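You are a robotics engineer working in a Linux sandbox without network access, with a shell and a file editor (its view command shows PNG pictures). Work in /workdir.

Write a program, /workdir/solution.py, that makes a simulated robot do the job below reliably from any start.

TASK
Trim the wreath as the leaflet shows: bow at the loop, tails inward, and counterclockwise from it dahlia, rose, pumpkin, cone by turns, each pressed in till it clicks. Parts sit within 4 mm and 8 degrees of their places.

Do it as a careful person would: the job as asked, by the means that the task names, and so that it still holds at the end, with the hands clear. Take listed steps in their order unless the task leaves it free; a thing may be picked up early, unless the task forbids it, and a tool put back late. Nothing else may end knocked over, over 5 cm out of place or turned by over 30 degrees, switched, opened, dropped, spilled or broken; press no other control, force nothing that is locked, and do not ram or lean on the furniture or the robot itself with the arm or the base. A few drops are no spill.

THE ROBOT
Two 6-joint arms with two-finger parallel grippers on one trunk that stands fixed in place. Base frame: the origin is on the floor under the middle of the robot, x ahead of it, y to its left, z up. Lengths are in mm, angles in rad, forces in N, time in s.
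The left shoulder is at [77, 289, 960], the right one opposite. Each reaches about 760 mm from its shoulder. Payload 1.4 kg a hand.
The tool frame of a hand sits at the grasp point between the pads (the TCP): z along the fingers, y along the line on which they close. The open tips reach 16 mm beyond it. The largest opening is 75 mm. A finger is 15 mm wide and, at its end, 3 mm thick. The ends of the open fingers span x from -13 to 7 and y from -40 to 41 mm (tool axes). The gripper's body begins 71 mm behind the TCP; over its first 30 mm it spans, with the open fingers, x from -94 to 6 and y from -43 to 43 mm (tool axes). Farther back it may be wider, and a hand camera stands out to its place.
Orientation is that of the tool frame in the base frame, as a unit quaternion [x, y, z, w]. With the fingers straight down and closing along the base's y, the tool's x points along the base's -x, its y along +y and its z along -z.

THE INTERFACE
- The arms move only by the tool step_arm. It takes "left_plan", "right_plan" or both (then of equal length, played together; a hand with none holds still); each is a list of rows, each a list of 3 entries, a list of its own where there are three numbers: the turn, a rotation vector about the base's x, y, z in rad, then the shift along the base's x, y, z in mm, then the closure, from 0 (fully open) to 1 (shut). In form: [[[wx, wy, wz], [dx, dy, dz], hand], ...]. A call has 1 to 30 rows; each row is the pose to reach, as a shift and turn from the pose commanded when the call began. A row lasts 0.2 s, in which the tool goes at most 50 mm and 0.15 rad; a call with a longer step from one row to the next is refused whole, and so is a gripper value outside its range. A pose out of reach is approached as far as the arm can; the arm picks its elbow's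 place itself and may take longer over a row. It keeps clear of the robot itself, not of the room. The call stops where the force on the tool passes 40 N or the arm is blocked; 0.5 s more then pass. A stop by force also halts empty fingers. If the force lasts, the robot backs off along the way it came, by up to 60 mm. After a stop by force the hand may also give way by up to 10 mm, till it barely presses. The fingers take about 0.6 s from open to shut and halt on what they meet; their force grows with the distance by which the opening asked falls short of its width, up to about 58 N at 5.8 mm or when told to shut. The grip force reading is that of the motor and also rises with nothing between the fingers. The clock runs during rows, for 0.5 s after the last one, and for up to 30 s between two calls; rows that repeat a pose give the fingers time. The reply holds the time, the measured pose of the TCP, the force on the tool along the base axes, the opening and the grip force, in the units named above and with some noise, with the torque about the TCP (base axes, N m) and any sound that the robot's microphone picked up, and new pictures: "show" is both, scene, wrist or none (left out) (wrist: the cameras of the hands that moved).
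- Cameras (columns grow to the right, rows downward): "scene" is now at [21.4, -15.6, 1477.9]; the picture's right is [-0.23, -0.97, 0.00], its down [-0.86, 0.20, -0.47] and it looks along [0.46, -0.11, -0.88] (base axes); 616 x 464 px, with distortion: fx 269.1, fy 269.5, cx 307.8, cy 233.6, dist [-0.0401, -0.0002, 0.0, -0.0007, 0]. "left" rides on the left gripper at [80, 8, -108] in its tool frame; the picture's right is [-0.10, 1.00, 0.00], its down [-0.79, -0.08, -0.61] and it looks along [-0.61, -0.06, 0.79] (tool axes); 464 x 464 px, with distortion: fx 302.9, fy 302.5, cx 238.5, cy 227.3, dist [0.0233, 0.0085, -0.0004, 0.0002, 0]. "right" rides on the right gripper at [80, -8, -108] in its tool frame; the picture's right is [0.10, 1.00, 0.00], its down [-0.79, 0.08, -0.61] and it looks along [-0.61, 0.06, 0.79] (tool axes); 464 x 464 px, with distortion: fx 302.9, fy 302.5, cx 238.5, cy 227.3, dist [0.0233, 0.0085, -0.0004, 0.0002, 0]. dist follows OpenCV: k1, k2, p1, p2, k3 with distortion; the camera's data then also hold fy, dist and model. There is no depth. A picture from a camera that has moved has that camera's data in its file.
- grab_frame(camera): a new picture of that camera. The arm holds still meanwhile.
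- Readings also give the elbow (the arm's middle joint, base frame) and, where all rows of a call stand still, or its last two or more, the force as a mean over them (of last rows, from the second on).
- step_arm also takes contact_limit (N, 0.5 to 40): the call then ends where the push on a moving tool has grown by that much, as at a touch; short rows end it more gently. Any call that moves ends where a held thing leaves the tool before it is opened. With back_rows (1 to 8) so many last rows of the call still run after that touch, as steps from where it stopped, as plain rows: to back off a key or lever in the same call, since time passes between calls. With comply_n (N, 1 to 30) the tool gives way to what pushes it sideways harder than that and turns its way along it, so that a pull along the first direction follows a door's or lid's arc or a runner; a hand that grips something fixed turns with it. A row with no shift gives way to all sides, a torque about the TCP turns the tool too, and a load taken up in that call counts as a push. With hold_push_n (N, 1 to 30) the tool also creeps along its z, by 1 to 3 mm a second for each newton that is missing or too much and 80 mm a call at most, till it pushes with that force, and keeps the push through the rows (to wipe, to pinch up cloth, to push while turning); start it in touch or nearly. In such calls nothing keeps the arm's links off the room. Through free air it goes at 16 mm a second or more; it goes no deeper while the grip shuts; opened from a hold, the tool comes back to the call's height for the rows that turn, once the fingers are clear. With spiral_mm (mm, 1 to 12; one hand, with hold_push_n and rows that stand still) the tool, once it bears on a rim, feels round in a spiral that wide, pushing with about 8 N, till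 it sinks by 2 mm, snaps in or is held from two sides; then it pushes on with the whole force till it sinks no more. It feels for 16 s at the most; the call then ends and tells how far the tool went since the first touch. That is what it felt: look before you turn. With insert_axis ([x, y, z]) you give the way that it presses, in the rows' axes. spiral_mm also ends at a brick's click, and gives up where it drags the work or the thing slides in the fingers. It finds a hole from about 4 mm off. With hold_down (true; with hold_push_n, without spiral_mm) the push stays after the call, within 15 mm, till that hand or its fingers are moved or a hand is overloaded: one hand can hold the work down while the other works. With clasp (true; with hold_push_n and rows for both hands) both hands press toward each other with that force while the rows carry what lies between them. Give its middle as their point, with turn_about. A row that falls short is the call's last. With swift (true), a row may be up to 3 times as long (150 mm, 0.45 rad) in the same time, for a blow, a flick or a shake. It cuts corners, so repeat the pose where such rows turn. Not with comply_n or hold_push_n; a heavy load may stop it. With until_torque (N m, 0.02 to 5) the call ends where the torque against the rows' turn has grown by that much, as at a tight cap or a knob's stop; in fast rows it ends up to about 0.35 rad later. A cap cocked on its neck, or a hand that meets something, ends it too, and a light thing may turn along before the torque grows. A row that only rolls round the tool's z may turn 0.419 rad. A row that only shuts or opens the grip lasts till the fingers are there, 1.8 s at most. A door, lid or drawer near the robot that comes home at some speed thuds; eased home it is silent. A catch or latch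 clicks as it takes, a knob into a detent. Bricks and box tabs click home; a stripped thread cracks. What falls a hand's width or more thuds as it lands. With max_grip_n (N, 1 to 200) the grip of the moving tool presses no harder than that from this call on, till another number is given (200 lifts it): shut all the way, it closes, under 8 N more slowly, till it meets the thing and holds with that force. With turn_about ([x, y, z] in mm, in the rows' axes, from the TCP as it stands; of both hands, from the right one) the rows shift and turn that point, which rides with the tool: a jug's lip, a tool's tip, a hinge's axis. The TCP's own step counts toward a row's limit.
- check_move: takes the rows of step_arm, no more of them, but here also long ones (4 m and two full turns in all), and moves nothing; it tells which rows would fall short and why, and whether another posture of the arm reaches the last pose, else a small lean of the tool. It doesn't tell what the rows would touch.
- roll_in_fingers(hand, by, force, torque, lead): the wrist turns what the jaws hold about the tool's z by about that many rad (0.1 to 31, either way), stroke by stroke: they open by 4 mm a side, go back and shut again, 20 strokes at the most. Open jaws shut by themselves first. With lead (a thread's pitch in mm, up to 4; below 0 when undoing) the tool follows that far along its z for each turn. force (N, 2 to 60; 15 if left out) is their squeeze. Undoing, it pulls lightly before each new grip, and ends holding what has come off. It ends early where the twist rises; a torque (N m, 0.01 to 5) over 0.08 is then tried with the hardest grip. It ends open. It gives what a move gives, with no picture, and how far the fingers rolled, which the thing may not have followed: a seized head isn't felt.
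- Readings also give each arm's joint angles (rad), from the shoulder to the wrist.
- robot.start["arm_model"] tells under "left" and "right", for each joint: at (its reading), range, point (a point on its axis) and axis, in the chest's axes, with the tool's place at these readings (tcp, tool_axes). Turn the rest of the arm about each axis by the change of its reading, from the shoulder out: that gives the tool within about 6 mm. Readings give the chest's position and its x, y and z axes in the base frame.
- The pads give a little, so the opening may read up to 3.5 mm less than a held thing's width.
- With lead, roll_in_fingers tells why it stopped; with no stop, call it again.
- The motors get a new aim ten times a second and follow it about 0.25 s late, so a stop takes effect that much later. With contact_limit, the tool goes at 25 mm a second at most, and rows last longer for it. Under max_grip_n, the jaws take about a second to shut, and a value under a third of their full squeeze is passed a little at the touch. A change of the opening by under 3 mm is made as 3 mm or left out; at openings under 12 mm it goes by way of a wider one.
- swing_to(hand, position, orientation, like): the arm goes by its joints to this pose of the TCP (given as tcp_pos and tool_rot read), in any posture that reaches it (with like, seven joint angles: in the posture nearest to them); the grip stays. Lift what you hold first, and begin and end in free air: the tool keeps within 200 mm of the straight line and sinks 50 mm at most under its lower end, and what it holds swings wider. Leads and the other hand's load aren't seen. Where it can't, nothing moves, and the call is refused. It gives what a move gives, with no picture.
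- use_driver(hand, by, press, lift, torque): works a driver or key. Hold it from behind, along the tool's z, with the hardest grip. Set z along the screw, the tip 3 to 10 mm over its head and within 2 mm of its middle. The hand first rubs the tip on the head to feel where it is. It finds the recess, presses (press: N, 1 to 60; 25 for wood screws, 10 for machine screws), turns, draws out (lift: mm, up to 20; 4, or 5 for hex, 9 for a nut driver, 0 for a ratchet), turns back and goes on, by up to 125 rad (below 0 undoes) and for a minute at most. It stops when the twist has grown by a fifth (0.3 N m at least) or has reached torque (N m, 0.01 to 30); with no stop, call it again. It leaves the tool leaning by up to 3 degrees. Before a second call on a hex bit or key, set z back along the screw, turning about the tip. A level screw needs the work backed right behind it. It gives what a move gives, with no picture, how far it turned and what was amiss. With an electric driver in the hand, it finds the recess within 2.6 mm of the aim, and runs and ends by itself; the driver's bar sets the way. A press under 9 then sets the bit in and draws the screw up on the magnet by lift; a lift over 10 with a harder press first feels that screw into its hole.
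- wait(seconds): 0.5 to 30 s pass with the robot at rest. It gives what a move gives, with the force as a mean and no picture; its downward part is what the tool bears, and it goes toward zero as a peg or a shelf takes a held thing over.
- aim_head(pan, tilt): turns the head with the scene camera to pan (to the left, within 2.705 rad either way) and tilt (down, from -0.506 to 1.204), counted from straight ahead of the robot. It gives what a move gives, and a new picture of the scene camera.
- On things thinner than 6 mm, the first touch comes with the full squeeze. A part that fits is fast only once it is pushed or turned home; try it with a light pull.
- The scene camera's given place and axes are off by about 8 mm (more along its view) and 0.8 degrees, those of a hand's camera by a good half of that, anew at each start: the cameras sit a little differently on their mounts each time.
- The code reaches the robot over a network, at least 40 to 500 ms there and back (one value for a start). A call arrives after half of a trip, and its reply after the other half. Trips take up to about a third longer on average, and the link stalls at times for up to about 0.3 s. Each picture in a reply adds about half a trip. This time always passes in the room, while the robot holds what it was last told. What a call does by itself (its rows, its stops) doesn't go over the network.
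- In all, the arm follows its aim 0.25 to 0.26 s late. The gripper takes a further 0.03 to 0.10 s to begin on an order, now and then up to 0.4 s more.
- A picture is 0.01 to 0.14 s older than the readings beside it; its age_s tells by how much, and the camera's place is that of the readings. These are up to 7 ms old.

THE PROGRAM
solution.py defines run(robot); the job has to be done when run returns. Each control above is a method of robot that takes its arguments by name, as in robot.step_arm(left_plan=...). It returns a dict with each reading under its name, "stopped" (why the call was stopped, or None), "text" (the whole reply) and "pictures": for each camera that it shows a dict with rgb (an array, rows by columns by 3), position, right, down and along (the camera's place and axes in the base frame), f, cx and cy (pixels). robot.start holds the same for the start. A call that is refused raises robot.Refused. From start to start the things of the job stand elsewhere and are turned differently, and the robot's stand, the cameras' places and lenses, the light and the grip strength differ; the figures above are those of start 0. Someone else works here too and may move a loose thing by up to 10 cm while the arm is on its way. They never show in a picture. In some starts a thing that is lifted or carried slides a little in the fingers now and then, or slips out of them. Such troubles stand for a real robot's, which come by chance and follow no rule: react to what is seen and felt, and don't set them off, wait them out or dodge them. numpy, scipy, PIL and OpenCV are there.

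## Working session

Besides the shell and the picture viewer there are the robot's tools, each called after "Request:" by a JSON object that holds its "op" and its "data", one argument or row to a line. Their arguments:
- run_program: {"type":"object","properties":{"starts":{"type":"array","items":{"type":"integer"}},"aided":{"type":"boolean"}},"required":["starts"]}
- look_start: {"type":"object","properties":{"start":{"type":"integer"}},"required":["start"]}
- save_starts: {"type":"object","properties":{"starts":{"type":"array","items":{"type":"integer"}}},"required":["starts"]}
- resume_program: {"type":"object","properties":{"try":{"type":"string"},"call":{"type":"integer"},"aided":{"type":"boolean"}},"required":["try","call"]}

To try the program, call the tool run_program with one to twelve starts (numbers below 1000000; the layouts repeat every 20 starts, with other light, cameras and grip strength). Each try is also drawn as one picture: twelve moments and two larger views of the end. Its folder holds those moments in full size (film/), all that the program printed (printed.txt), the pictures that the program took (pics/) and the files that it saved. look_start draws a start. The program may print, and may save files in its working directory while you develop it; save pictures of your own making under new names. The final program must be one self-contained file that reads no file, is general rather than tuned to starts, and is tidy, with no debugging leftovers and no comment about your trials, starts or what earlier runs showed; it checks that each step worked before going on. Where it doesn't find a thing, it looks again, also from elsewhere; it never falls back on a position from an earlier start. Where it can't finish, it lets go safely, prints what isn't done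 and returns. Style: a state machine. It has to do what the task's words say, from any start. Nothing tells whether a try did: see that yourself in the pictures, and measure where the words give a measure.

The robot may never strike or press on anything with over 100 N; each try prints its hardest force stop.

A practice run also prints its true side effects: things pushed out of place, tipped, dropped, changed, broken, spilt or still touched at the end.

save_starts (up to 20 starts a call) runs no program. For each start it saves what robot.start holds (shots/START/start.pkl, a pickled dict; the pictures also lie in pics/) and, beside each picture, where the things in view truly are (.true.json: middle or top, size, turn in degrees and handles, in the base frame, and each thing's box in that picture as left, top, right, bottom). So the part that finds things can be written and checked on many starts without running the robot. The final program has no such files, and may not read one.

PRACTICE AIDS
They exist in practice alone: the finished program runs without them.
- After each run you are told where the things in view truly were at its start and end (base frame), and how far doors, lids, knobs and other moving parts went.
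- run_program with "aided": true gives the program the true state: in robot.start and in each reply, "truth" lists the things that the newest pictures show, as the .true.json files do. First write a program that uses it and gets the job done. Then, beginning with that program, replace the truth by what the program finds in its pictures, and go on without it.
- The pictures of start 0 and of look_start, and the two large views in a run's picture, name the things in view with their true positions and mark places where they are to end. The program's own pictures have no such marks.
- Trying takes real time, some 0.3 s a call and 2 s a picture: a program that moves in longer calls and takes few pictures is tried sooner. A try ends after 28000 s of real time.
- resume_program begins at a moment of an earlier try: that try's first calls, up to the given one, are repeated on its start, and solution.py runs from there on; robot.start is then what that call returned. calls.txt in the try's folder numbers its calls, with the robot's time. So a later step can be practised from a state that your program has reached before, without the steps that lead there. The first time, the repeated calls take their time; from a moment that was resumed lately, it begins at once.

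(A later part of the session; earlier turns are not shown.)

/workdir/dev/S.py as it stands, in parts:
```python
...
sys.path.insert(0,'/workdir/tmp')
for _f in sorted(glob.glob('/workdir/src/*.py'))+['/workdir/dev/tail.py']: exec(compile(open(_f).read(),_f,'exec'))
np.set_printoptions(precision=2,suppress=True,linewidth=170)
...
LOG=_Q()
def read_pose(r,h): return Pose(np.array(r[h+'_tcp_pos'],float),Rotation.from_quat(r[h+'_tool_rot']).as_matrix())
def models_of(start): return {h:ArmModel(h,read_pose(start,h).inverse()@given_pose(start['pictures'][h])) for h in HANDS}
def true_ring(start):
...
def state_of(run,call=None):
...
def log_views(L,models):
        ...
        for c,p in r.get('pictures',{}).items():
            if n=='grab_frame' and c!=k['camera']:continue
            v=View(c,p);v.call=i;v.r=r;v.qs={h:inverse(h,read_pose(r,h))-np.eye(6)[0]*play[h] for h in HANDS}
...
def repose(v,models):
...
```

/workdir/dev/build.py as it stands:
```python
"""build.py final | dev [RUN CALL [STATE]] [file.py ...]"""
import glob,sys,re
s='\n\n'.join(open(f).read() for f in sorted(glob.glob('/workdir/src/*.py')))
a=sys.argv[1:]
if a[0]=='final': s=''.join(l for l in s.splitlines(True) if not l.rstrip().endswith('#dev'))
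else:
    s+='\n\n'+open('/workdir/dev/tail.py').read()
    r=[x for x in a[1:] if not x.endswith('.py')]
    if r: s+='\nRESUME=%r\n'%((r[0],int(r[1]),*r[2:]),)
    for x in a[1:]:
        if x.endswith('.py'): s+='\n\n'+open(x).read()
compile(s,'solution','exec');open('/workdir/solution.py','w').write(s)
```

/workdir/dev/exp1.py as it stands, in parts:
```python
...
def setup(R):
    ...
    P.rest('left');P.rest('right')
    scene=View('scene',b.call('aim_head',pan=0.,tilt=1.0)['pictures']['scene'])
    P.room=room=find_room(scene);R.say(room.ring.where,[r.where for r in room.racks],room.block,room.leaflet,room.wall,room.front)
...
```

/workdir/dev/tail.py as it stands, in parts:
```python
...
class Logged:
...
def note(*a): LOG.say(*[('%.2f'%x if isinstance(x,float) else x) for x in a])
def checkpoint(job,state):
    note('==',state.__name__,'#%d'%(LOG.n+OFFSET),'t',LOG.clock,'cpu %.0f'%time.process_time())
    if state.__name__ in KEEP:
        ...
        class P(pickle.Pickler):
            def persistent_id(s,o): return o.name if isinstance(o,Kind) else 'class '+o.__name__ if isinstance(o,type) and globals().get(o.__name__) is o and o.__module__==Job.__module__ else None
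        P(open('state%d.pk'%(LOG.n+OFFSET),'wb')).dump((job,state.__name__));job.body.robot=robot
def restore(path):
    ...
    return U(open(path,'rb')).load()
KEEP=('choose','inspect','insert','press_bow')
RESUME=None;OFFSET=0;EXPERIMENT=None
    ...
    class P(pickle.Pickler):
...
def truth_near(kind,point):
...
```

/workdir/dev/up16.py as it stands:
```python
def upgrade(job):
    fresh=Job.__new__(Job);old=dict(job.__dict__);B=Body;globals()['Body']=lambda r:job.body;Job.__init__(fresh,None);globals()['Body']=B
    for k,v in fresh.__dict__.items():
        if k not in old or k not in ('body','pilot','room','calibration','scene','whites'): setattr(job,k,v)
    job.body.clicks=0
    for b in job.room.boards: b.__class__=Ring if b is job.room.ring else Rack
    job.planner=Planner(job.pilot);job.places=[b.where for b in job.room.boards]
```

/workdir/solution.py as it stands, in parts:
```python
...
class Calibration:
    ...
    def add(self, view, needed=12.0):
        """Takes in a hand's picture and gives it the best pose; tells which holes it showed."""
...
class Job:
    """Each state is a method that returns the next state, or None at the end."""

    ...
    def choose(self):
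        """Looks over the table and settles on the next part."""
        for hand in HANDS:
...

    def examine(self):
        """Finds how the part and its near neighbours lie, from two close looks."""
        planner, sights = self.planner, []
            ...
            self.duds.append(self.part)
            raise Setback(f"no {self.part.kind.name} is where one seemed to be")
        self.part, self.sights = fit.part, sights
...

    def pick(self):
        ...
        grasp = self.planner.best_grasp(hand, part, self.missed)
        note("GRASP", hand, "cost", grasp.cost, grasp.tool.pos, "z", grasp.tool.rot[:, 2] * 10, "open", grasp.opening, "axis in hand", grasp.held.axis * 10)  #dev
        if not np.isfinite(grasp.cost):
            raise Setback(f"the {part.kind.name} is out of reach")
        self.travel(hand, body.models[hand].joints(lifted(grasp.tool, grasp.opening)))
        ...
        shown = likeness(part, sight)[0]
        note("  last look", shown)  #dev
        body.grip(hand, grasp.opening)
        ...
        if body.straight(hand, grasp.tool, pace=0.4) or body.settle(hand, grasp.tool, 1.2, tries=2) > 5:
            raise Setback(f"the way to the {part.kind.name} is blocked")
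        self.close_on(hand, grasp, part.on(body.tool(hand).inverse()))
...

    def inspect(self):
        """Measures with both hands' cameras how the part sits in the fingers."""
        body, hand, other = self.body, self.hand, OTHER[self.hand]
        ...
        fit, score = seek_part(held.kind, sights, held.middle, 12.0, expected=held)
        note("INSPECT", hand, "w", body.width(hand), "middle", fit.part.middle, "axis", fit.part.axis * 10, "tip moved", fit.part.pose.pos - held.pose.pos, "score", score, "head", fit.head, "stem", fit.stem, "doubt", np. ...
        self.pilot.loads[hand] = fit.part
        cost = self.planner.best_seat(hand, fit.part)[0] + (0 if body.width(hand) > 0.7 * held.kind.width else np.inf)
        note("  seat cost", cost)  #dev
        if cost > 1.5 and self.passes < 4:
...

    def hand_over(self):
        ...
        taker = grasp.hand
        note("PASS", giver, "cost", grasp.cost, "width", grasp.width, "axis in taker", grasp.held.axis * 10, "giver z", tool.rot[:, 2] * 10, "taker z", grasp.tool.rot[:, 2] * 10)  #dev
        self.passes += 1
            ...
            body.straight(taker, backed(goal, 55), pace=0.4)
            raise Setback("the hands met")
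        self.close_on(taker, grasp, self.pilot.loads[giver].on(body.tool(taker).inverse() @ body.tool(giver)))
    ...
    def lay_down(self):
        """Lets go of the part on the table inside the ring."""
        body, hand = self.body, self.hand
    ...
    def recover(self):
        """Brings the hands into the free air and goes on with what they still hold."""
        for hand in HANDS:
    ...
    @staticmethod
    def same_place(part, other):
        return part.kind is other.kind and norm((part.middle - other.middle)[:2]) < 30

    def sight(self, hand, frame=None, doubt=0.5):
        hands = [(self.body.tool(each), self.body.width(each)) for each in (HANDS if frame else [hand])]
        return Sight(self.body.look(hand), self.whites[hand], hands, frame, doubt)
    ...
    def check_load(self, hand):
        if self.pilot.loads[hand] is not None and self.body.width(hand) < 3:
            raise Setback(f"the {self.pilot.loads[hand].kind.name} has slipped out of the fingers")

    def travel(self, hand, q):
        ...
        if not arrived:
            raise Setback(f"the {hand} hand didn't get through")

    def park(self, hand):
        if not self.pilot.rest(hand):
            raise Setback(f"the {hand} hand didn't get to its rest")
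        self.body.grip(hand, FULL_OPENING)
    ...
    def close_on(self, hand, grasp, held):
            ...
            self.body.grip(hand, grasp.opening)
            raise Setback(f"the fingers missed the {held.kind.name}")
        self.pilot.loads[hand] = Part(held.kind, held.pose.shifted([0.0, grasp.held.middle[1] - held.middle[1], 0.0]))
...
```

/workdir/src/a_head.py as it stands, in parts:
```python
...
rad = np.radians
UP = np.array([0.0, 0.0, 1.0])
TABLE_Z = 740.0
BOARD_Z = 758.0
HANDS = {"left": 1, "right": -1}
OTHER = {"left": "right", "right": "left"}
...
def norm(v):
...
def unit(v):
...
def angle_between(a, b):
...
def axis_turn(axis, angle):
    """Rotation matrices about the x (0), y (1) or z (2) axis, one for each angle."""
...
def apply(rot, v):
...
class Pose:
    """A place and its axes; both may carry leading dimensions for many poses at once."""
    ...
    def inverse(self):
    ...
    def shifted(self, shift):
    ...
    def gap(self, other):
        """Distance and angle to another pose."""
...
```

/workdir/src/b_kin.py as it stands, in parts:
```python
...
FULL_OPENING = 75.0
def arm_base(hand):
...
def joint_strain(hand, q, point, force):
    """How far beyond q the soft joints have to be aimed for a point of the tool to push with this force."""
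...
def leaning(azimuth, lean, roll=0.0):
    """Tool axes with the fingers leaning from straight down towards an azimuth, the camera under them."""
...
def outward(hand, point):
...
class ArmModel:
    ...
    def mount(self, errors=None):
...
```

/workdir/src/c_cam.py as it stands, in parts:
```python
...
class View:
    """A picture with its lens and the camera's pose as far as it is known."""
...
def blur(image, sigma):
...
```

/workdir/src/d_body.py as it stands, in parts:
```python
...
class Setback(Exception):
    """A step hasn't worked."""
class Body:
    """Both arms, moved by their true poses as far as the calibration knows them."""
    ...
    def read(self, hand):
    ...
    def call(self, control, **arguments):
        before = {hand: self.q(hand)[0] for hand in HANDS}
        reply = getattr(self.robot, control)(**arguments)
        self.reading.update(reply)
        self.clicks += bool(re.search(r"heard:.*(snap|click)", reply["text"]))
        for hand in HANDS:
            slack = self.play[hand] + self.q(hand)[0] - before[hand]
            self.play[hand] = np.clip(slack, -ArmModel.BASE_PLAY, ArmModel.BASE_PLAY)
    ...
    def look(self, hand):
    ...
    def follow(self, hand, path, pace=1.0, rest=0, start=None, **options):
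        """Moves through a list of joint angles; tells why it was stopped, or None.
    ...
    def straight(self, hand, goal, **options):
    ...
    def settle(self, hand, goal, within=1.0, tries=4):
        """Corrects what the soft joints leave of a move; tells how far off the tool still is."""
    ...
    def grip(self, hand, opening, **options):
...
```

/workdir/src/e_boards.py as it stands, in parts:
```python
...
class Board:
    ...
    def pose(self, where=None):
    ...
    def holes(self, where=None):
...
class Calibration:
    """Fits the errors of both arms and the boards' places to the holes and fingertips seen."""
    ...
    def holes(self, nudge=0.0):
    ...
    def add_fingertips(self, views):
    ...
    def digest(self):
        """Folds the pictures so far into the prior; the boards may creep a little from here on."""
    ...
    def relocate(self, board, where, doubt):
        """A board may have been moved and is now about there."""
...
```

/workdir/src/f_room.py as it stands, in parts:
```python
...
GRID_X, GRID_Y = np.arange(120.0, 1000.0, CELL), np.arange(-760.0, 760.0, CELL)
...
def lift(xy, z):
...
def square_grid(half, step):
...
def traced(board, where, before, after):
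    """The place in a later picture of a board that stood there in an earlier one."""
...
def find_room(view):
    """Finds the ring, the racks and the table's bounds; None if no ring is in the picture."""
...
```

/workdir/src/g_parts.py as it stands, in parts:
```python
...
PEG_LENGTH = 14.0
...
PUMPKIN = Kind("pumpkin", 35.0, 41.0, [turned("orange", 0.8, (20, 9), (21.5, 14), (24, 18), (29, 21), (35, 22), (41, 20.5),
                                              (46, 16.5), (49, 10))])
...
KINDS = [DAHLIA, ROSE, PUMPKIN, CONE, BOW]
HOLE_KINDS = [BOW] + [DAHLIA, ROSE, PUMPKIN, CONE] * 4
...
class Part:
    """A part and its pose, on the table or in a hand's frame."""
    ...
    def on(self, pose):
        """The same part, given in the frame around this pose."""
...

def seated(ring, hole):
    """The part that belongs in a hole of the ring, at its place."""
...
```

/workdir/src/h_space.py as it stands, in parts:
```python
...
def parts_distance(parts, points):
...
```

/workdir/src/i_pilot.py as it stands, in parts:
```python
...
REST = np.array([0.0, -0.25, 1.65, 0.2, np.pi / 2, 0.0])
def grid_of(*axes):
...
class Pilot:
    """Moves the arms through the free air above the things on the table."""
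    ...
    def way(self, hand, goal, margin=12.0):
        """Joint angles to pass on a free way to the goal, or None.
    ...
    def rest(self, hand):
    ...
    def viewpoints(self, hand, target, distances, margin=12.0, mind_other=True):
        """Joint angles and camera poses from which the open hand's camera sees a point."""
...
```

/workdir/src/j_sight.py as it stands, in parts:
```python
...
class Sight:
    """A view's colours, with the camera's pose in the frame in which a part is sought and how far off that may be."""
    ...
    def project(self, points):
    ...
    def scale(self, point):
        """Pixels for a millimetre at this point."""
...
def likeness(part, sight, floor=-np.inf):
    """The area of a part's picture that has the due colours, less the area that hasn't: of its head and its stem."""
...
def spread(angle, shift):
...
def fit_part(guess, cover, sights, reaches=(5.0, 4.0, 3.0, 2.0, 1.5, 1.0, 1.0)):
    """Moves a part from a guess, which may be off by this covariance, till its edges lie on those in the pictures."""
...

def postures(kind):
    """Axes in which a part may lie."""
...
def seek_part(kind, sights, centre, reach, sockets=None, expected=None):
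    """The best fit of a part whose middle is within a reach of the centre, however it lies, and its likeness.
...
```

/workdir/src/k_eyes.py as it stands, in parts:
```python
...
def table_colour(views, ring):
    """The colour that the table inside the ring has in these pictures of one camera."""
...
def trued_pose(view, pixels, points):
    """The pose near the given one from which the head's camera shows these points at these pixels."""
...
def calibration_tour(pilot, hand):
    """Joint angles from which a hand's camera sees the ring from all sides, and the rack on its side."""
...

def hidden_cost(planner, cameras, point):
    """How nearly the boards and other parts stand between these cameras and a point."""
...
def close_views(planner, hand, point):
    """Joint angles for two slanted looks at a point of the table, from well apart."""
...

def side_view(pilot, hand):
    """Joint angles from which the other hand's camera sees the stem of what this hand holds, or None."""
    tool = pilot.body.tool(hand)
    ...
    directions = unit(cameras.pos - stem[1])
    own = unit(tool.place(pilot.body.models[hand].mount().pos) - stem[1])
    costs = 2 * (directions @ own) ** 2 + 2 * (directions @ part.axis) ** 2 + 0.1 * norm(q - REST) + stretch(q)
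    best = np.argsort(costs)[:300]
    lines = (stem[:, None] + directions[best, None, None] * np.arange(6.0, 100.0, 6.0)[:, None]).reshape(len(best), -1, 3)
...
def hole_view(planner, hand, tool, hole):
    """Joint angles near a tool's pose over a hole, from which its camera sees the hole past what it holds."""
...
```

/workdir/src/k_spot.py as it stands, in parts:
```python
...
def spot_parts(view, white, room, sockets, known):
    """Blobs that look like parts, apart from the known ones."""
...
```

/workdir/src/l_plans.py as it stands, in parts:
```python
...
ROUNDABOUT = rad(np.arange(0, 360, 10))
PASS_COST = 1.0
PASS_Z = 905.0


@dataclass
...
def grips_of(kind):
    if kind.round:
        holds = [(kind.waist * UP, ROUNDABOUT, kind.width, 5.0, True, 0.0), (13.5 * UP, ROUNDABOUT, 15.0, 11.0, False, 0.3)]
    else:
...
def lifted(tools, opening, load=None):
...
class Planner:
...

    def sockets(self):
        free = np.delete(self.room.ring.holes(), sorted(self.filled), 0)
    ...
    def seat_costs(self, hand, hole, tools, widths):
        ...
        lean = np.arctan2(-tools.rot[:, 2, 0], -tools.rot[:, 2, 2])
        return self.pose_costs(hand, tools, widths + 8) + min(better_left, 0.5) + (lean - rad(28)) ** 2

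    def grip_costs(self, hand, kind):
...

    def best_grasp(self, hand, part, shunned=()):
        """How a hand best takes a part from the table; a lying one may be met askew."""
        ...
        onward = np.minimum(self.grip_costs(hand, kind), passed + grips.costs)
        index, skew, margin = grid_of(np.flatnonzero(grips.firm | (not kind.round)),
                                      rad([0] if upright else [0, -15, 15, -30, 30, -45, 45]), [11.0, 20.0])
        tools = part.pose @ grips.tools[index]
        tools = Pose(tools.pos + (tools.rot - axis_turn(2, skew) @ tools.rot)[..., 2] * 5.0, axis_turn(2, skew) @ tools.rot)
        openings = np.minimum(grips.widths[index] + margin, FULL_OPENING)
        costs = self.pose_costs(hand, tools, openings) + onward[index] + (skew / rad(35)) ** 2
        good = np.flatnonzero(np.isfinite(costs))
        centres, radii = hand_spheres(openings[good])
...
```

```bash
cd /workdir && cat > src/m_insert.py <<'E'
# ---------------------------------------------------------------- putting a peg into its hole

class Touch:
    """Brings a point of a tool down on a place and pushes there.

    The joints are soft: a push is made by aiming them beyond their place, and has to be taken back the same way.
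    """

    def __init__(self, body, hand, point, rot, place):
        self.body, self.hand, self.point, self.rot, self.place = body, hand, point, rot, place
        self.aim = None

    def offset(self):
        return self.body.tool(self.hand).place(self.point) - self.place

    def joints(self, xy, height):
        return self.body.models[self.hand].joints(Pose(self.place + lift(xy, height) - self.rot @ self.point, self.rot))

    def go(self, *path, pace=0.25):
        """Takes back any push and moves on through these joint angles."""
        path = path if self.aim is None else (self.body.q(self.hand), *path)
        start, self.aim = self.aim, None
        if self.body.follow(self.hand, path, pace=pace, rest=1, start=start):
            raise Setback(f"the {self.hand} hand was stopped at the ring")

    def push(self, force, sink=0.0):
        """Aims so much lower and pushes straight down; tells whether the push stands."""
        q, (*xy, height) = self.body.q(self.hand), self.offset()
        lower = q + self.joints(xy, height - sink) - self.joints(xy, height)
        aim = lower + joint_strain(self.hand, q, self.point, -force * UP)
        stopped = self.body.follow(self.hand, [lower, aim] if sink else [aim], pace=0.12 + force / 100, rest=1, start=self.aim)
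        self.aim = None if stopped else aim
        return not stopped

    def press(self, most, height):
        """Pushes harder and harder, then eases off to a height; tells whether something clicked."""
        clicks, start = self.body.clicks, self.offset()
        for force in (7.0, 12.0, *np.arange(16.0, most + 1, 3.0)):
            stands = self.push(force)
            note("PRESS", force, self.offset(), self.body.force(self.hand))  #dev
            if self.body.clicks > clicks or not stands or norm((self.offset() - start)[:2]) > 12:
                break
        self.go(self.joints(start[:2], height), pace=0.5)
        return self.body.clicks > clicks


class Insertion(Touch):
    """Feels for a hole with the peg of a held part, keeping a map of where the hole may still be."""
    STEP = 0.25
    CAPTURE = 1.1

    def __init__(self, body, hand, held, rot, hole):
        super().__init__(body, hand, held.pose.pos, rot, hole)
        self.touches = []
        self.places = square_grid(8.0, self.STEP)
        self.chances = sum(np.exp(-(norm(self.places) / width) ** 2 / 2) / width ** 3 for width in (1.3, 3.0))

    @property
    def surface(self):
        return np.median(self.touches) if self.touches else 0.0

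    def depth(self):
        return self.surface - self.offset()[2]

    def hover(self, xy):
        height = self.surface + (2.5 if self.touches else 3.5)
        rise = [self.joints(self.offset()[:2], self.surface + 8)] if self.depth() > -6 else []
        self.go(*rise, self.joints(xy, self.surface + 8), self.joints(xy, height))
        for attempt in range(3):
            if norm(self.offset()[:2] - xy) > 0.7 or self.offset()[2] > height + 2:
                self.go(self.joints(xy, height))

    def peck(self):
        """Sets the peg down where the hole most likely is; tells whether it went in."""
        likely = blur(self.chances, 0.9 / self.STEP)
        onward = unit((self.place - arm_base(self.hand))[:2])
        self.hover(self.places[np.unravel_index(likely.argmax(), likely.shape)] - 0.5 * onward)
        before = self.offset()
        self.push(3.0, sink=4.0 - self.depth())
        if 1.5 < self.depth() < 6:
            note("  partly", self.offset())  #dev
            self.push(6.0, sink=2.0)
        after = self.offset()
        note("PECK", before, after, "surface", self.surface, self.body.force(self.hand))  #dev
        if self.depth() > 5:
            return True
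        self.touches.append(after[2])
        slide = after[:2] - before[:2]
        along = np.clip((self.places - before[:2]) @ slide / (slide @ slide + 1e-6), 0, 1)
        passed = norm(self.places - before[:2] - along[..., None] * slide)
        self.chances *= 1 - 0.85 * np.exp(-(passed / self.CAPTURE) ** 2 / 1.4)
        return False

    def withdraw(self):
        self.go(*(self.joints(self.offset()[:2], height) for height in (10.0, 25.0)))
E
python3 - <<'E'
def sub(f,a,b,n=1):
    s=open(f).read();assert a in s,(f,a);open(f,'w').write(s.replace(a,b) if n==0 else s.replace(a,b,n))
f='src/l_plans.py'
sub(f,'''        holds = [(kind.waist * UP, ROUNDABOUT, kind.width, 5.0, True, 0.0), (13.5 * UP, ROUNDABOUT, 15.0, 11.0, False, 0.3)]''',
'''        holds = [(kind.waist * UP, ROUNDABOUT, kind.width, max(5.0, 38.0 - kind.waist), True, 0.0),
                 (13.5 * UP, ROUNDABOUT, 15.0, 11.0, False, 0.3)]''')
sub(f,'''        return self.pose_costs(hand, tools, widths + 8) + min(better_left, 0.5) + (lean - rad(28)) ** 2
''','''        cramped = np.minimum(tightness(self.finger_room(tools, widths) - 1), 0.5)
        return self.pose_costs(hand, tools.shifted(5 * UP), widths + 8) + min(better_left, 0.5) + (lean - rad(28)) ** 2 + cramped

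    @staticmethod
    def finger_room(tools, widths):
        """How far the fingertips stay above the ring."""
        lowest = -6 * np.abs(tools.rot[..., 2, 0]) - (widths / 2 + 2.5) * np.abs(tools.rot[..., 2, 1]) + 16 * tools.rot[..., 2, 2]
        return tools.pos[..., 2] + lowest - BOARD_Z
''')
sub(f,'''    def best_grasp(self''','''    def best_press(self, crown, opening):
        """The hand and its pose for pressing with the fingertips on the top of a part."""
        swing, lean = grid_of(rad(np.arange(-180, 180, 15)), rad(np.arange(0, 61, 5)))
        tools = Pose(crown - apply(leaning(swing, lean), FINGER_END), leaning(swing, lean))
        costs = {hand: self.pose_costs(hand, tools, opening) + (lean / rad(45)) ** 2 for hand in HANDS}
        hand = min(HANDS, key=lambda hand: costs[hand].min())
        return hand, tools[costs[hand].argmin()]

    def best_grasp(self''')
sub(f,'PASS_Z = 905.0\n','PASS_Z = 905.0\nFINGER_END = np.array([5.0, 0.0, 16.0])\n')
sub(f,'''        index, skew, margin = grid_of(np.flatnonzero(grips.firm | (not kind.round)),
                                      rad([0] if upright else [0, -15, 15, -30, 30, -45, 45]), [11.0, 20.0])
        tools = part.pose @ grips.tools[index]
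        tools = Pose(tools.pos + (tools.rot - axis_turn(2, skew) @ tools.rot)[..., 2] * 5.0, axis_turn(2, skew) @ tools.rot)
        openings = np.minimum(grips.widths[index] + margin, FULL_OPENING)
        costs = self.pose_costs(hand, tools, openings) + onward[index] + (skew / rad(35)) ** 2
''','''        index, skew, margin, short = grid_of(np.flatnonzero(grips.firm | (not kind.round)),
                                             rad([0] if upright else [0, -15, 15, -30, 30, -45, 45]), [11.0, 20.0],
                                             [0.0] if upright else [0.0, 3.5])
        tools = part.pose @ grips.tools[index]
        tools = Pose(tools.pos + (tools.rot - axis_turn(2, skew) @ tools.rot)[..., 2] * 6.0, axis_turn(2, skew) @ tools.rot)
        tools = backed(tools, short[:, None])
        openings = np.minimum(grips.widths[index] + margin, FULL_OPENING)
        costs = self.pose_costs(hand, tools, openings) + onward[index] + (skew / rad(35)) ** 2 + short / 12
''')
f='src/k_eyes.py'
sub(f,'''def side_view(pilot, hand):
    """Joint angles from which the other hand's camera sees the stem of what this hand holds, or None."""''','''def side_view(pilot, hand, sights):
    """Joint angles from which the other hand's camera sees the stem of what this hand holds from a new side, or None."""''')
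sub(f,'''    own = unit(tool.place(pilot.body.models[hand].mount().pos) - stem[1])
    costs = 2 * (directions @ own) ** 2 + 2 * (directions @ part.axis) ** 2 + 0.1 * norm(q - REST) + stretch(q)
''','''    taken = unit(tool.place([sight.camera.pos for sight in sights]) - stem[1])
    costs = 2 * ((directions @ np.vstack([taken, part.axis]).T) ** 2).sum(1) + 0.1 * norm(q - REST) + stretch(q)
''')
sub(f,'''def hidden_cost(''','''def search_tour(pilot, hand):
    """Joint angles for steep looks over a hand's half of the table."""
    room, tour = pilot.room, []
    edge = room.left if HANDS[hand] > 0 else room.wall
    for share, ahead in ((0.8, -170), (0.8, 0), (0.8, 170), (0.4, 200), (0.4, 0), (0.4, -170), (0, -170), (0, 0), (0, 170)):
        target = lift(room.ring.where[:2] + [ahead, share * (edge - room.ring.where[1])], TABLE_Z)
        q, cameras = pilot.viewpoints(hand, target, [270.0, 330.0])
        tour += [q[(unit(cameras.pos - target)[:, 2] - 0.1 * norm(q - REST)).argmax()]] if len(q) else []
    return tour


def hidden_cost(''')
E
cat > src/z_job.py <<'E'
# ---------------------------------------------------------------- the job, as a state machine

LEAST_LIKENESS = 200.0
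MOST_ROUNDS = 18
MOST_SETBACKS = 60


class Job:
    """Each state is a method that returns the next state, or None at the end."""

    def __init__(self, robot):
        self.body = Body(robot)
        self.pilot = Pilot(self.body)
        self.room = self.calibration = self.planner = self.scene = self.places = None
        self.whites = {}
        self.part = self.hand = self.hole = self.handover = self.in_hand = None
        self.rounds = dict.fromkeys(KINDS, 0)
        self.duds, self.tried, self.missed, self.silent = [], [], [], []
        self.handlings = self.setbacks = 0

    def run(self, state):
        while state is not None:
            checkpoint(self, state)  #dev
            try:
                state = state()
            except (Setback, ValueError, IndexError) as setback:
                print(f"Setback: {setback}.")
                note("SETBACK", setback, "" if isinstance(setback, Setback) else traceback.format_exc())  #dev
                self.setbacks += 1
                state = self.recover if self.setbacks < MOST_SETBACKS + 4 else None
        self.report()

    def survey(self):
        """Finds the ring and what stands round it."""
        for hand in HANDS:
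            self.park(hand)
        for pan, tilt in ((0.0, 1.0), (0.0, 0.85), (0.25, 1.1), (-0.25, 1.1)):
            self.scene = View("scene", self.body.call("aim_head", pan=pan, tilt=tilt)["pictures"]["scene"])
            self.room = self.pilot.room = find_room(self.scene)
            if self.room is not None:
                return self.calibrate
        return None

    def calibrate(self):
        """Learns from the holes how the arms and cameras truly stand."""
        room = self.room
        self.calibration = Calibration(self.body.models, room.boards)
        pixels = self.scene.project(self.calibration.holes())
        for hand in HANDS:
            views, counts = [], []
            for q in calibration_tour(self.pilot, hand):
                if self.pilot.travel(hand, q):
                    views.append(self.body.look(hand))
                    counts.append(len(self.calibration.add(views[-1])))
            note("holes", counts)  #dev
            if np.count_nonzero(counts) < max(3, 0.6 * len(counts)):
                raise Setback("the ring's holes aren't where they seemed to be")
            self.calibration.add_fingertips(views)
            self.whites[hand] = table_colour([self.body.repose(view) for view in views], room.ring)
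            self.park(hand)
        self.calibration.digest()
        self.scene.pose = trued_pose(self.scene, pixels, self.calibration.holes())
        self.whites["scene"] = table_colour([self.scene], room.ring)
        again = find_room(self.scene) or room
        room.block, room.leaflet, room.wall, room.front = again.block, again.leaflet, again.wall, again.front
        self.planner, self.places = Planner(self.pilot), [board.where for board in room.boards]
        return self.choose

    def choose(self):
        """Looks over the table and settles on the next part."""
        self.overlook()
        if not self.due():
            return None
        self.planner.loose = self.likely_parts(self.scene)
        self.rounds[self.due()[0]] += 1
        return self.examine if self.settle_on(self.planner.loose) else self.search

    def search(self):
        """Looks for a missing part from close by, all over the table."""
        self.room.front = GRID_X[0]
        for hand in HANDS:
            for q in search_tour(self.pilot, hand):
                if self.pilot.travel(hand, q) and self.settle_on(self.likely_parts(self.body.look(hand))):
                    self.park(OTHER[self.hand])
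                    return self.examine
            self.park(hand)
        self.rounds[self.due()[0]] += MOST_ROUNDS // 3
        return self.choose

    def examine(self):
        """Finds how the part and its near neighbours lie, from two close looks."""
        planner, sights = self.planner, []
        for q in close_views(planner, self.hand, self.part.middle):
            self.travel(self.hand, q)
            sights.append(self.sight(self.hand))
        fit, score = self.seek_on_table(self.part, sights)
        note("EXAMINE", self.part.kind.name, self.hand, fit.part.middle, "tilt", np.degrees(angle_between(fit.part.axis, UP)), "score", score, "head", fit.head, "stem", fit.stem, "true", truth_near(self.part.kind, fit.part.middle))  #dev
        if score < LEAST_LIKENESS:
            self.duds.append(self.part)
            raise Setback(f"no {self.part.kind.name} is where one seemed to be")
        self.part = fit.part
        self.hole = planner.hole_of(self.part)
        if self.hole is not None:
            return self.press_home
        for i, other in enumerate(planner.loose):
            if norm(other.middle - self.part.middle) < (85 if other.kind.round and self.part.kind.round else 120):
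                fit, score = self.seek_on_table(other, sights)
                planner.loose[i] = fit.part if score > LEAST_LIKENESS else other
        return self.pick

    def pick(self):
        body, hand, part = self.body, self.hand, self.part
        grasp = self.planner.best_grasp(hand, part, self.missed)
        if grasp.cost > 1.5:
            grasp = min(grasp, self.planner.best_grasp(OTHER[hand], part, self.missed), key=lambda each: each.cost)
        hand = self.hand = grasp.hand
        note("GRASP", hand, "cost", grasp.cost, grasp.tool.pos, "z", grasp.tool.rot[:, 2] * 10, "open", grasp.opening, "axis in hand", grasp.held.axis * 10)  #dev
        if not np.isfinite(grasp.cost):
            raise Setback(f"the {part.kind.name} is out of reach")
        self.park(OTHER[hand])
        self.travel(hand, body.models[hand].joints(lifted(grasp.tool, grasp.opening)))
        sight = self.sight(hand)
        shown = likeness(part, sight)[0]
        note("  last look", shown)  #dev
        if shown < 0:
            raise Setback(f"the {part.kind.name} is no longer there")
        body.grip(hand, grasp.opening)
        self.missed.append(grasp.tool)
        if body.straight(hand, grasp.tool, pace=0.4) or body.settle(hand, grasp.tool, 1.2, tries=2) > 5:
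            raise Setback(f"the way to the {part.kind.name} is blocked")
        self.close_on(hand, grasp, part.on(body.tool(hand).inverse()))
        self.rise(hand)
        self.missed.pop()
        return self.inspect

    def inspect(self):
        """Measures with both hands' cameras how the part sits in the fingers."""
        body, hand, other = self.body, self.hand, OTHER[self.hand]
        middle = lift(self.room.ring.where[:2], PASS_Z)
        self.park(other)
        self.travel(hand, body.models[hand].joints(Pose(middle, leaning(outward(hand, middle), rad(35)))))
        tool, held = body.tool(hand), self.pilot.loads[hand]
        sights = [self.sight(hand, tool, 0.3)]
        for attempt in range(3):
            q = side_view(self.pilot, hand, sights)
            if q is not None and self.pilot.travel(other, q):
                sights.append(self.sight(other, tool, 1.2))
            fit, score = seek_part(held.kind, sights, held.middle, 12.0, expected=held)
            note("INSPECT", hand, "w", body.width(hand), "middle", fit.part.middle, "axis", fit.part.axis * 10, "tip moved", fit.part.pose.pos - held.pose.pos, "score", score, "head", fit.head, "stem", fit.stem, "doubt", np.degrees(fit.tilt_doubt), fit.place_doubt)  #dev
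            held = self.pilot.loads[hand] = fit.part
            if fit.tilt_doubt < rad(2.2) and fit.stem > 20:
                break
        self.check_load(hand)
        self.in_hand = seen_in_hand(held, sights[0])
        cost = self.planner.best_seat(hand, held)[0] + (0 if body.width(hand) > 0.7 * held.kind.width else np.inf)
        note("  seat cost", cost)  #dev
        if cost > 1.5 and self.handlings < 5:
            self.handover = self.planner.best_pass(hand, held)
            if self.handover is not None and self.handover[1].cost + PASS_COST < cost:
                return self.hand_over
        return self.insert if cost < 6 else self.lay_down

    def hand_over(self):
        """Passes the part to the other hand, which takes it in a better grip."""
        body, giver, (tool, grasp) = self.body, self.hand, self.handover
        taker = grasp.hand
        note("PASS", giver, "cost", grasp.cost, "width", grasp.width, "axis in taker", grasp.held.axis * 10, "giver z", tool.rot[:, 2] * 10, "taker z", grasp.tool.rot[:, 2] * 10)  #dev
        self.handlings += 1
        self.park(taker)
        self.travel(giver, body.models[giver].joints(tool))
        goal = body.tool(giver) @ tool.inverse() @ grasp.tool
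        body.grip(taker, grasp.opening)
        self.travel(taker, body.models[taker].joints(backed(goal, 55)))
        body.settle(taker, backed(goal, 55), 1.5, tries=1)
        try:
            if body.straight(taker, goal, pace=0.3) or body.settle(taker, goal, 1.2, tries=2) > 4:
                raise Setback("the hands met")
            self.check_load(giver)
            self.close_on(taker, grasp, self.pilot.loads[giver].on(body.tool(taker).inverse() @ body.tool(giver)))
            body.grip(giver, body.width(giver) + 12)
            self.pilot.loads[giver], self.hand = None, taker
        finally:
            empty = OTHER[self.hand]
            body.straight(empty, backed(body.tool(empty), 55), pace=0.4)
        self.check_load(taker)
        return self.inspect

    def insert(self):
        """Sets the peg into a hole and presses it home, if the fingers leave room for that."""
        body, hand, ring = self.body, self.hand, self.room.ring
        self.park(OTHER[hand])
        held = self.pilot.loads[hand]
        cost, hole, rot = self.planner.best_seat(hand, held)
        rot = rot @ held.pose.rot.T
        note("SEAT", hole, "cost", cost, "z", rot[:, 2] * 10)  #dev
        self.travel(hand, hole_view(self.planner, hand, Pose(ring.holes()[hole] - rot @ held.pose.pos, rot), ring.holes()[hole]))
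        sight = self.sight(hand, body.tool(hand), 0.3)
        before = ring.holes()[hole]  #dev
        self.calibration.relocate(ring, ring.where, 2.5)
        seen = self.calibration.add(sight.view, needed=4.0)
        self.calibration.digest()
        slid = norm(seen_in_hand(held, sight) - self.in_hand).max()
        note("  holes", seen, hole in seen, "moved", ring.holes()[hole] - before, "slid", slid)  #dev
        if not any(seen < len(HOLE_KINDS)):
            raise Setback("the ring's holes aren't where they were")
        if slid > 2.0 + self.handlings / 2:
            raise Setback(f"the {held.kind.name} has slid in the fingers")
        tool = Pose(ring.holes()[hole] - rot @ held.pose.pos, rot)
        self.travel(hand, body.models[hand].joints(lifted(tool, body.width(hand), held)))
        if body.straight(hand, tool.shifted(12 * UP), pace=0.5):
            raise Setback("the way to the hole is blocked")
        insertion = Insertion(body, hand, held, rot, ring.holes()[hole])
        if not any(insertion.peck() for attempt in range(10)):
            insertion.withdraw()
            raise Setback(f"the {held.kind.name} didn't find its hole")
        room = self.planner.finger_room(tool.shifted(-PEG_LENGTH * UP), body.width(hand))
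        clicked = insertion.press(28.0 if room > 1.5 else 0.0, max(-room, 0) - PEG_LENGTH)
        note("DONE" if clicked else "SET", hole, "pecks", len(insertion.touches) + 1, "room", room, "tip", insertion.offset())  #dev
        self.release(hand)
        self.part = seated(ring, hole)
        if clicked:
            self.planner.filled.add(hole)
        return self.choose if clicked else self.examine

    def press_home(self):
        """Presses with the fingertips on a part that stands in its hole."""
        body, kind = self.body, self.part.kind
        crown, opening = self.part.pose.place(kind.corners[:, 2].max() * UP), 14.0 * kind.round
        hand, tool = self.planner.best_press(crown, opening)
        note("TAMP", hand, crown, "z", tool.rot[:, 2] * 10)  #dev
        self.park(OTHER[hand])
        body.grip(hand, opening)
        self.travel(hand, body.models[hand].joints(lifted(tool.shifted(15 * UP), opening)))
        touch = Touch(body, hand, FINGER_END, tool.rot, crown)
        for height in (12.0, 7.0, 7.0):
            touch.go(touch.joints([0.0, 0.0], height))
        touch.push(3.0, sink=8.0)
        clicked = touch.press(31.0, 12.0)
        note("DONE" if clicked else "SILENT", self.hole)  #dev
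        self.rise(hand)
        self.silent = [hole for hole in self.silent if hole != self.hole] if clicked else self.silent + [self.hole]
        if clicked or self.silent.count(self.hole) > 2:
            self.planner.filled.add(self.hole)
            return self.choose
        self.hand = hand
        body.grip(hand, FULL_OPENING)
        return self.examine

    def lay_down(self):
        """Lets go of the part on the table inside the ring."""
        body, hand = self.body, self.hand
        held = self.pilot.loads[hand]
        places = lift(self.room.ring.where[:2] + square_grid(32.0, 32.0).reshape(-1, 2), TABLE_Z)
        crowding = tightness(parts_distance(self.planner.loose, places + 20 * UP) - 35) + norm(places - places[4]) / 50
        swing, lean = grid_of(rad(np.arange(-180, 180, 20)), rad(np.arange(-30, 51, 10)))
        rot = leaning(swing, lean)
        lowest = (held.pose.place(held.kind.corners) @ rot[:, 2].T).min(0)
        tools = Pose(places[crowding.argmin()] - apply(rot, held.middle) * [1, 1, 0] + np.outer(2 - lowest, UP), rot)
        tool = tools[self.planner.pose_costs(hand, tools, body.width(hand) + 10).argmin()]
        self.park(OTHER[hand])
        self.travel(hand, body.models[hand].joints(lifted(tool, body.width(hand), held)))
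        body.straight(hand, tool, pace=0.4)
        self.release(hand)
        return self.choose

    def recover(self):
        """Brings the hands into the free air and goes on with what they still hold."""
        self.body.call("wait", seconds=0.5)
        for hand in HANDS:
            if self.body.width(hand) < 3:
                self.pilot.loads[hand] = None
            self.rise(hand)
        if self.planner is None:
            return self.survey if self.setbacks < 4 else None
        if self.pilot.loads[self.hand or "left"] is None:
            return self.choose
        self.handlings += 1
        if self.handlings > 6 or self.setbacks >= MOST_SETBACKS:
            return self.lay_down
        self.overlook()
        return self.inspect

    def report(self):
        filled = self.planner.filled if self.planner else set()
        for hole, kind in enumerate(HOLE_KINDS):
            if hole not in filled or hole in self.silent:
                print(f"Not done: the {kind.name} at hole {hole}", "didn't click." if hole in filled else "isn't in.")
        print(f"{len(filled - set(self.silent))} of {len(HOLE_KINDS)} parts have clicked home.")

    # Steps that the states share.

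    def due(self):
        """The kinds that are still to be done, in the leaflet's order."""
        return [kind for kind in KINDS
                if self.planner.free_holes(kind) and self.rounds[kind] < MOST_ROUNDS and self.setbacks < MOST_SETBACKS]

    def overlook(self):
        """Takes a new picture of the table, clear of the arms, and follows any board that has been moved."""
        for hand in HANDS:
            self.park(hand)
        view = View("scene", self.body.call("grab_frame", camera="scene")["pictures"]["scene"])
        view.pose = self.scene.pose
        for board, place in zip(self.room.boards, self.places):
            where = traced(board, place, self.scene, view)
            if norm((where - board.where) * [1, 1, 130]) > 7:
                note("BOARD MOVED", where - board.where)  #dev
                self.calibration.relocate(board, where, 4.0)
        self.scene, self.places = view, [board.where for board in self.room.boards]

    def likely_parts(self, view):
        """The loose parts that a picture shows, as many of each kind as are missing."""
        planner = self.planner
        spots = spot_parts(view, self.whites[view.camera], self.room, planner.sockets(), planner.placed())
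        for spot in spots:
            spot.score -= 0.3 * sum(same_place(spot.part, dud) for dud in self.duds)
        spots = sorted((spot for spot in spots if spot.score > 0.3), key=lambda spot: -spot.score)
        note("spots", [(s.part.middle[:2].round().tolist(), round(float(s.score), 2)) for s in spots if s.part.kind is self.due()[0]][:6])  #dev
        return [part for kind in KINDS for part in
                [spot.part for spot in spots if spot.part.kind is kind][:len(planner.free_holes(kind))]]

    def settle_on(self, parts):
        """Chooses the part of the due kind that has given least trouble; tells whether there is one."""
        candidates = [part for part in parts if [part.kind] == self.due()[:1]]
        if candidates:
            self.part = min(candidates, key=lambda part: sum(same_place(part, other) for other in self.tried))
            self.planner.loose = [part for part in self.planner.loose if not same_place(part, self.part)]
            self.tried.append(self.part)
            self.hand = min(HANDS, key=lambda hand: norm(self.part.middle - arm_base(hand)))
            self.handlings = 0
        return bool(candidates)

    def sight(self, hand, frame=None, doubt=0.5):
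        hands = [(self.body.tool(each), self.body.width(each)) for each in (HANDS if frame else [hand])]
        return Sight(self.body.look(hand), self.whites[hand], hands, frame, doubt)

    def seek_on_table(self, part, sights):
        return seek_part(part.kind, sights, lift(part.middle[:2], 774.0), [24.0, 24.0, 21.0], self.planner.sockets())

    def check_load(self, hand):
        if self.pilot.loads[hand] is not None and self.body.width(hand) < 3:
            raise Setback(f"the {self.pilot.loads[hand].kind.name} has slipped out of the fingers")

    def travel(self, hand, q):
        arrived = self.pilot.travel(hand, q)
        self.check_load(hand)
        if not arrived:
            raise Setback(f"the {hand} hand didn't get through")

    def park(self, hand):
        if not self.pilot.rest(hand):
            raise Setback(f"the {hand} hand didn't get to its rest")
        if self.pilot.loads[hand] is None:
            self.body.grip(hand, FULL_OPENING)

    def rise(self, hand):
        tool = self.body.tool(hand)
        goal = lifted(tool, self.body.width(hand), self.pilot.loads[hand])
        if tool.gap(goal)[0] > 4:
            self.body.straight(hand, goal, pace=0.4)
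        self.check_load(hand)

    def close_on(self, hand, grasp, held):
        width = self.body.grip(hand, 0.0)
        if not 0.35 * grasp.width < width < grasp.width + 18:
            self.body.grip(hand, grasp.opening)
            raise Setback(f"the fingers missed the {held.kind.name}")
        self.pilot.loads[hand] = Part(held.kind, held.pose.shifted([0.0, grasp.held.middle[1] - held.middle[1], 0.0]))

    def release(self, hand):
        self.body.grip(hand, self.body.width(hand) + 9)
        self.pilot.loads[hand] = None
        self.rise(hand)
        self.body.grip(hand, FULL_OPENING)


def run(robot):
    job = Job(robot)
    job.run(job.survey)
E
python3 - <<'E'
def sub(f,a,b,n=1):
    s=open(f).read();assert a in s,(f,a);open(f,'w').write(s.replace(a,b) if n==0 else s.replace(a,b,n))
sub('src/g_parts.py','def seated(','''def same_place(part, other):
    return part.kind is other.kind and norm((part.middle - other.middle)[:2]) < 30


def seated(''')
sub('src/j_sight.py','def postures(','''def seen_in_hand(held, sight):
    """Where the hand's own camera sees the tip and the middle of a held part, in millimetres across its view."""
    part = fit_part(held, spread(0.06, 4.0), [sight]).part
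    return sight.project([part.pose.pos, part.middle]) / sight.scale(held.middle)


def postures(''')
sub('src/l_plans.py','    def sockets(self):','''    def hole_of(self, part):
        """The hole in which a loose part stands as it should, or None."""
        for hole in self.free_holes(part.kind):
            seat = seated(self.room.ring, hole)
            askew = angle_between(part.axis, UP) if part.kind.round else part.pose.gap(seat.pose)[1]
            if norm((part.middle - seat.middle) * [1, 1, 0.5]) < 4.5 and askew < rad(10 if part.kind.round else 6):
                return hole
        return None

    def sockets(self):''')
sub('src/d_body.py','''        reply = getattr(self.robot, control)(**arguments)
''','''        try:
            reply = getattr(self.robot, control)(**arguments)
        except self.robot.Refused as refusal:
            raise Setback(f"the robot refused {control} ({refusal})") from refusal
''')
sub('src/m_insert.py','''        for force in (7.0, 12.0, *np.arange(16.0, most + 1, 3.0)):''','''        for force in (force for force in (7, 12, 16, 19, 22, 25, 28, 31) if force <= most):''')
sub('src/z_job.py','28.0 if room > 1.5 else 0.0','28 if room > 1.5 else 7')
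sub('src/z_job.py','touch.press(31.0, 12.0)','touch.press(31, 12.0)')
sub('src/z_job.py','''        self.planner.loose = self.likely_parts(self.scene)
        self.rounds[self.due()[0]] += 1
        return self.examine if self.settle_on(self.planner.loose) else self.search''','''        self.planner.loose = self.likely_parts(self.scene)
        return self.examine if self.settle_on(self.planner.loose) else self.search''')
sub('src/z_job.py','''            self.handlings = 0
        return''','''            self.rounds[self.part.kind] += 1
            self.handlings = 0
        return''')
sub('dev/tail.py',"def checkpoint(job,state):","def checkpoint(job,state):\n    if os.path.exists('/workdir/STOP') or os.path.exists('STOP'): raise RuntimeError('told to stop')")
sub('dev/tail.py',"KEEP=('choose','inspect','insert','press_bow')","KEEP=('choose','examine','pick','inspect','hand_over','insert','press_home')")
sub('dev/tail.py',"open('state%d.pk'%(LOG.n+OFFSET),'wb')","open('state%d.pk'%(LOG.n+OFFSET),'wb')")
E
cat > dev/stop.py <<'E'
_cp=checkpoint
def checkpoint(job,state):
    _cp(job,state)
    if state.__name__=='choose' and (len(job.planner.filled)>=6 or job.setbacks>=5) or job.setbacks>=8: raise RuntimeError('enough')
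E
cat > tmp/h3.py <<'E'
import sys;sys.path.insert(0,'/workdir/dev')
from S import *
exec(open('/workdir/dev/up16.py').read())
j=state_of('016_start7',41);upgrade(j);P=j.planner
P.loose=j.likely_parts(j.scene);j.settle_on(P.loose)
for part in [j.part,Part(PUMPKIN,Pose(np.array([500,-114,742.]),axis_turn(1,1.0)))]:
    t=time.time();g=P.best_grasp('right',part);print(g.cost,time.time()-t)
t=time.time();print(P.best_press(seated(j.room.ring,0).middle,0),time.time()-t)
t=time.time();print(len(search_tour(j.pilot,'left')),time.time()-t)
E
python3 tmp/h3.py; ls -la runs/017_start7/state*.pk | head -3
```

```text
-rw-r--r-- 1 agent agent 15971109 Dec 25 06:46 runs/017_start7/state100.pk
-rw-r--r-- 1 agent agent 15970302 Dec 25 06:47 runs/017_start7/state106.pk
-rw-r--r-- 1 agent agent 15971090 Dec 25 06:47 runs/017_start7/state126.pkTraceback (most recent call last):
  File "/workdir/tmp/h3.py", line 4, in <module>
    j=state_of('016_start7',41);upgrade(j);P=j.planner
                                ~~~~~~~^^^
  File "<string>", line 2, in upgrade
  File "/workdir/src/z_job.py", line 12, in __init__
    self.body = Body(robot)
                ~~~~^^^^^^^
  File "/workdir/src/d_body.py", line 15, in __init__
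    self.reading = dict(robot.start)
                        ^^^^^^^^^^^
AttributeError: 'NoneType' object has no attribute 'start'
```

```bash
cd /workdir && cat >> dev/S.py <<'E'
exec(open('/workdir/dev/up16.py').read(),globals());upgrade16=upgrade;del upgrade
E
sed -i 's/^exec(open.*up16.*//; s/upgrade(j)/upgrade16(j)/' tmp/h3.py && python3 tmp/h3.py
```

```text
spots [([474.0, -312.0], 0.94), ([618.0, -250.0], 0.87), ([378.0, -251.0], 0.86), ([718.0, 358.0], 0.85)]
0.5334781049303922 0.6810328960418701
4.472496472343933 0.9351241588592529
('left', Pose(pos=array([615.13,  71.42, 793.36]), rot=array([[-0.84,  0.26,  0.48],
       [ 0.22,  0.97, -0.13],
       [-0.5 ,  0.  , -0.87]]))) 0.02107381820678711
9 3.1891071796417236
```

```bash
cd /workdir && sed -i "s/'cpu %.0f'%time.process_time())/'cpu %.0f'%time.process_time(),'mb',resource.getrusage(0).ru_maxrss>>10,time.strftime('%H:%M:%S'))/; 1s/import sys,/import resource,sys,/" dev/tail.py && python3 dev/build.py dev dev/stop.py
```

```text
(no output)
```

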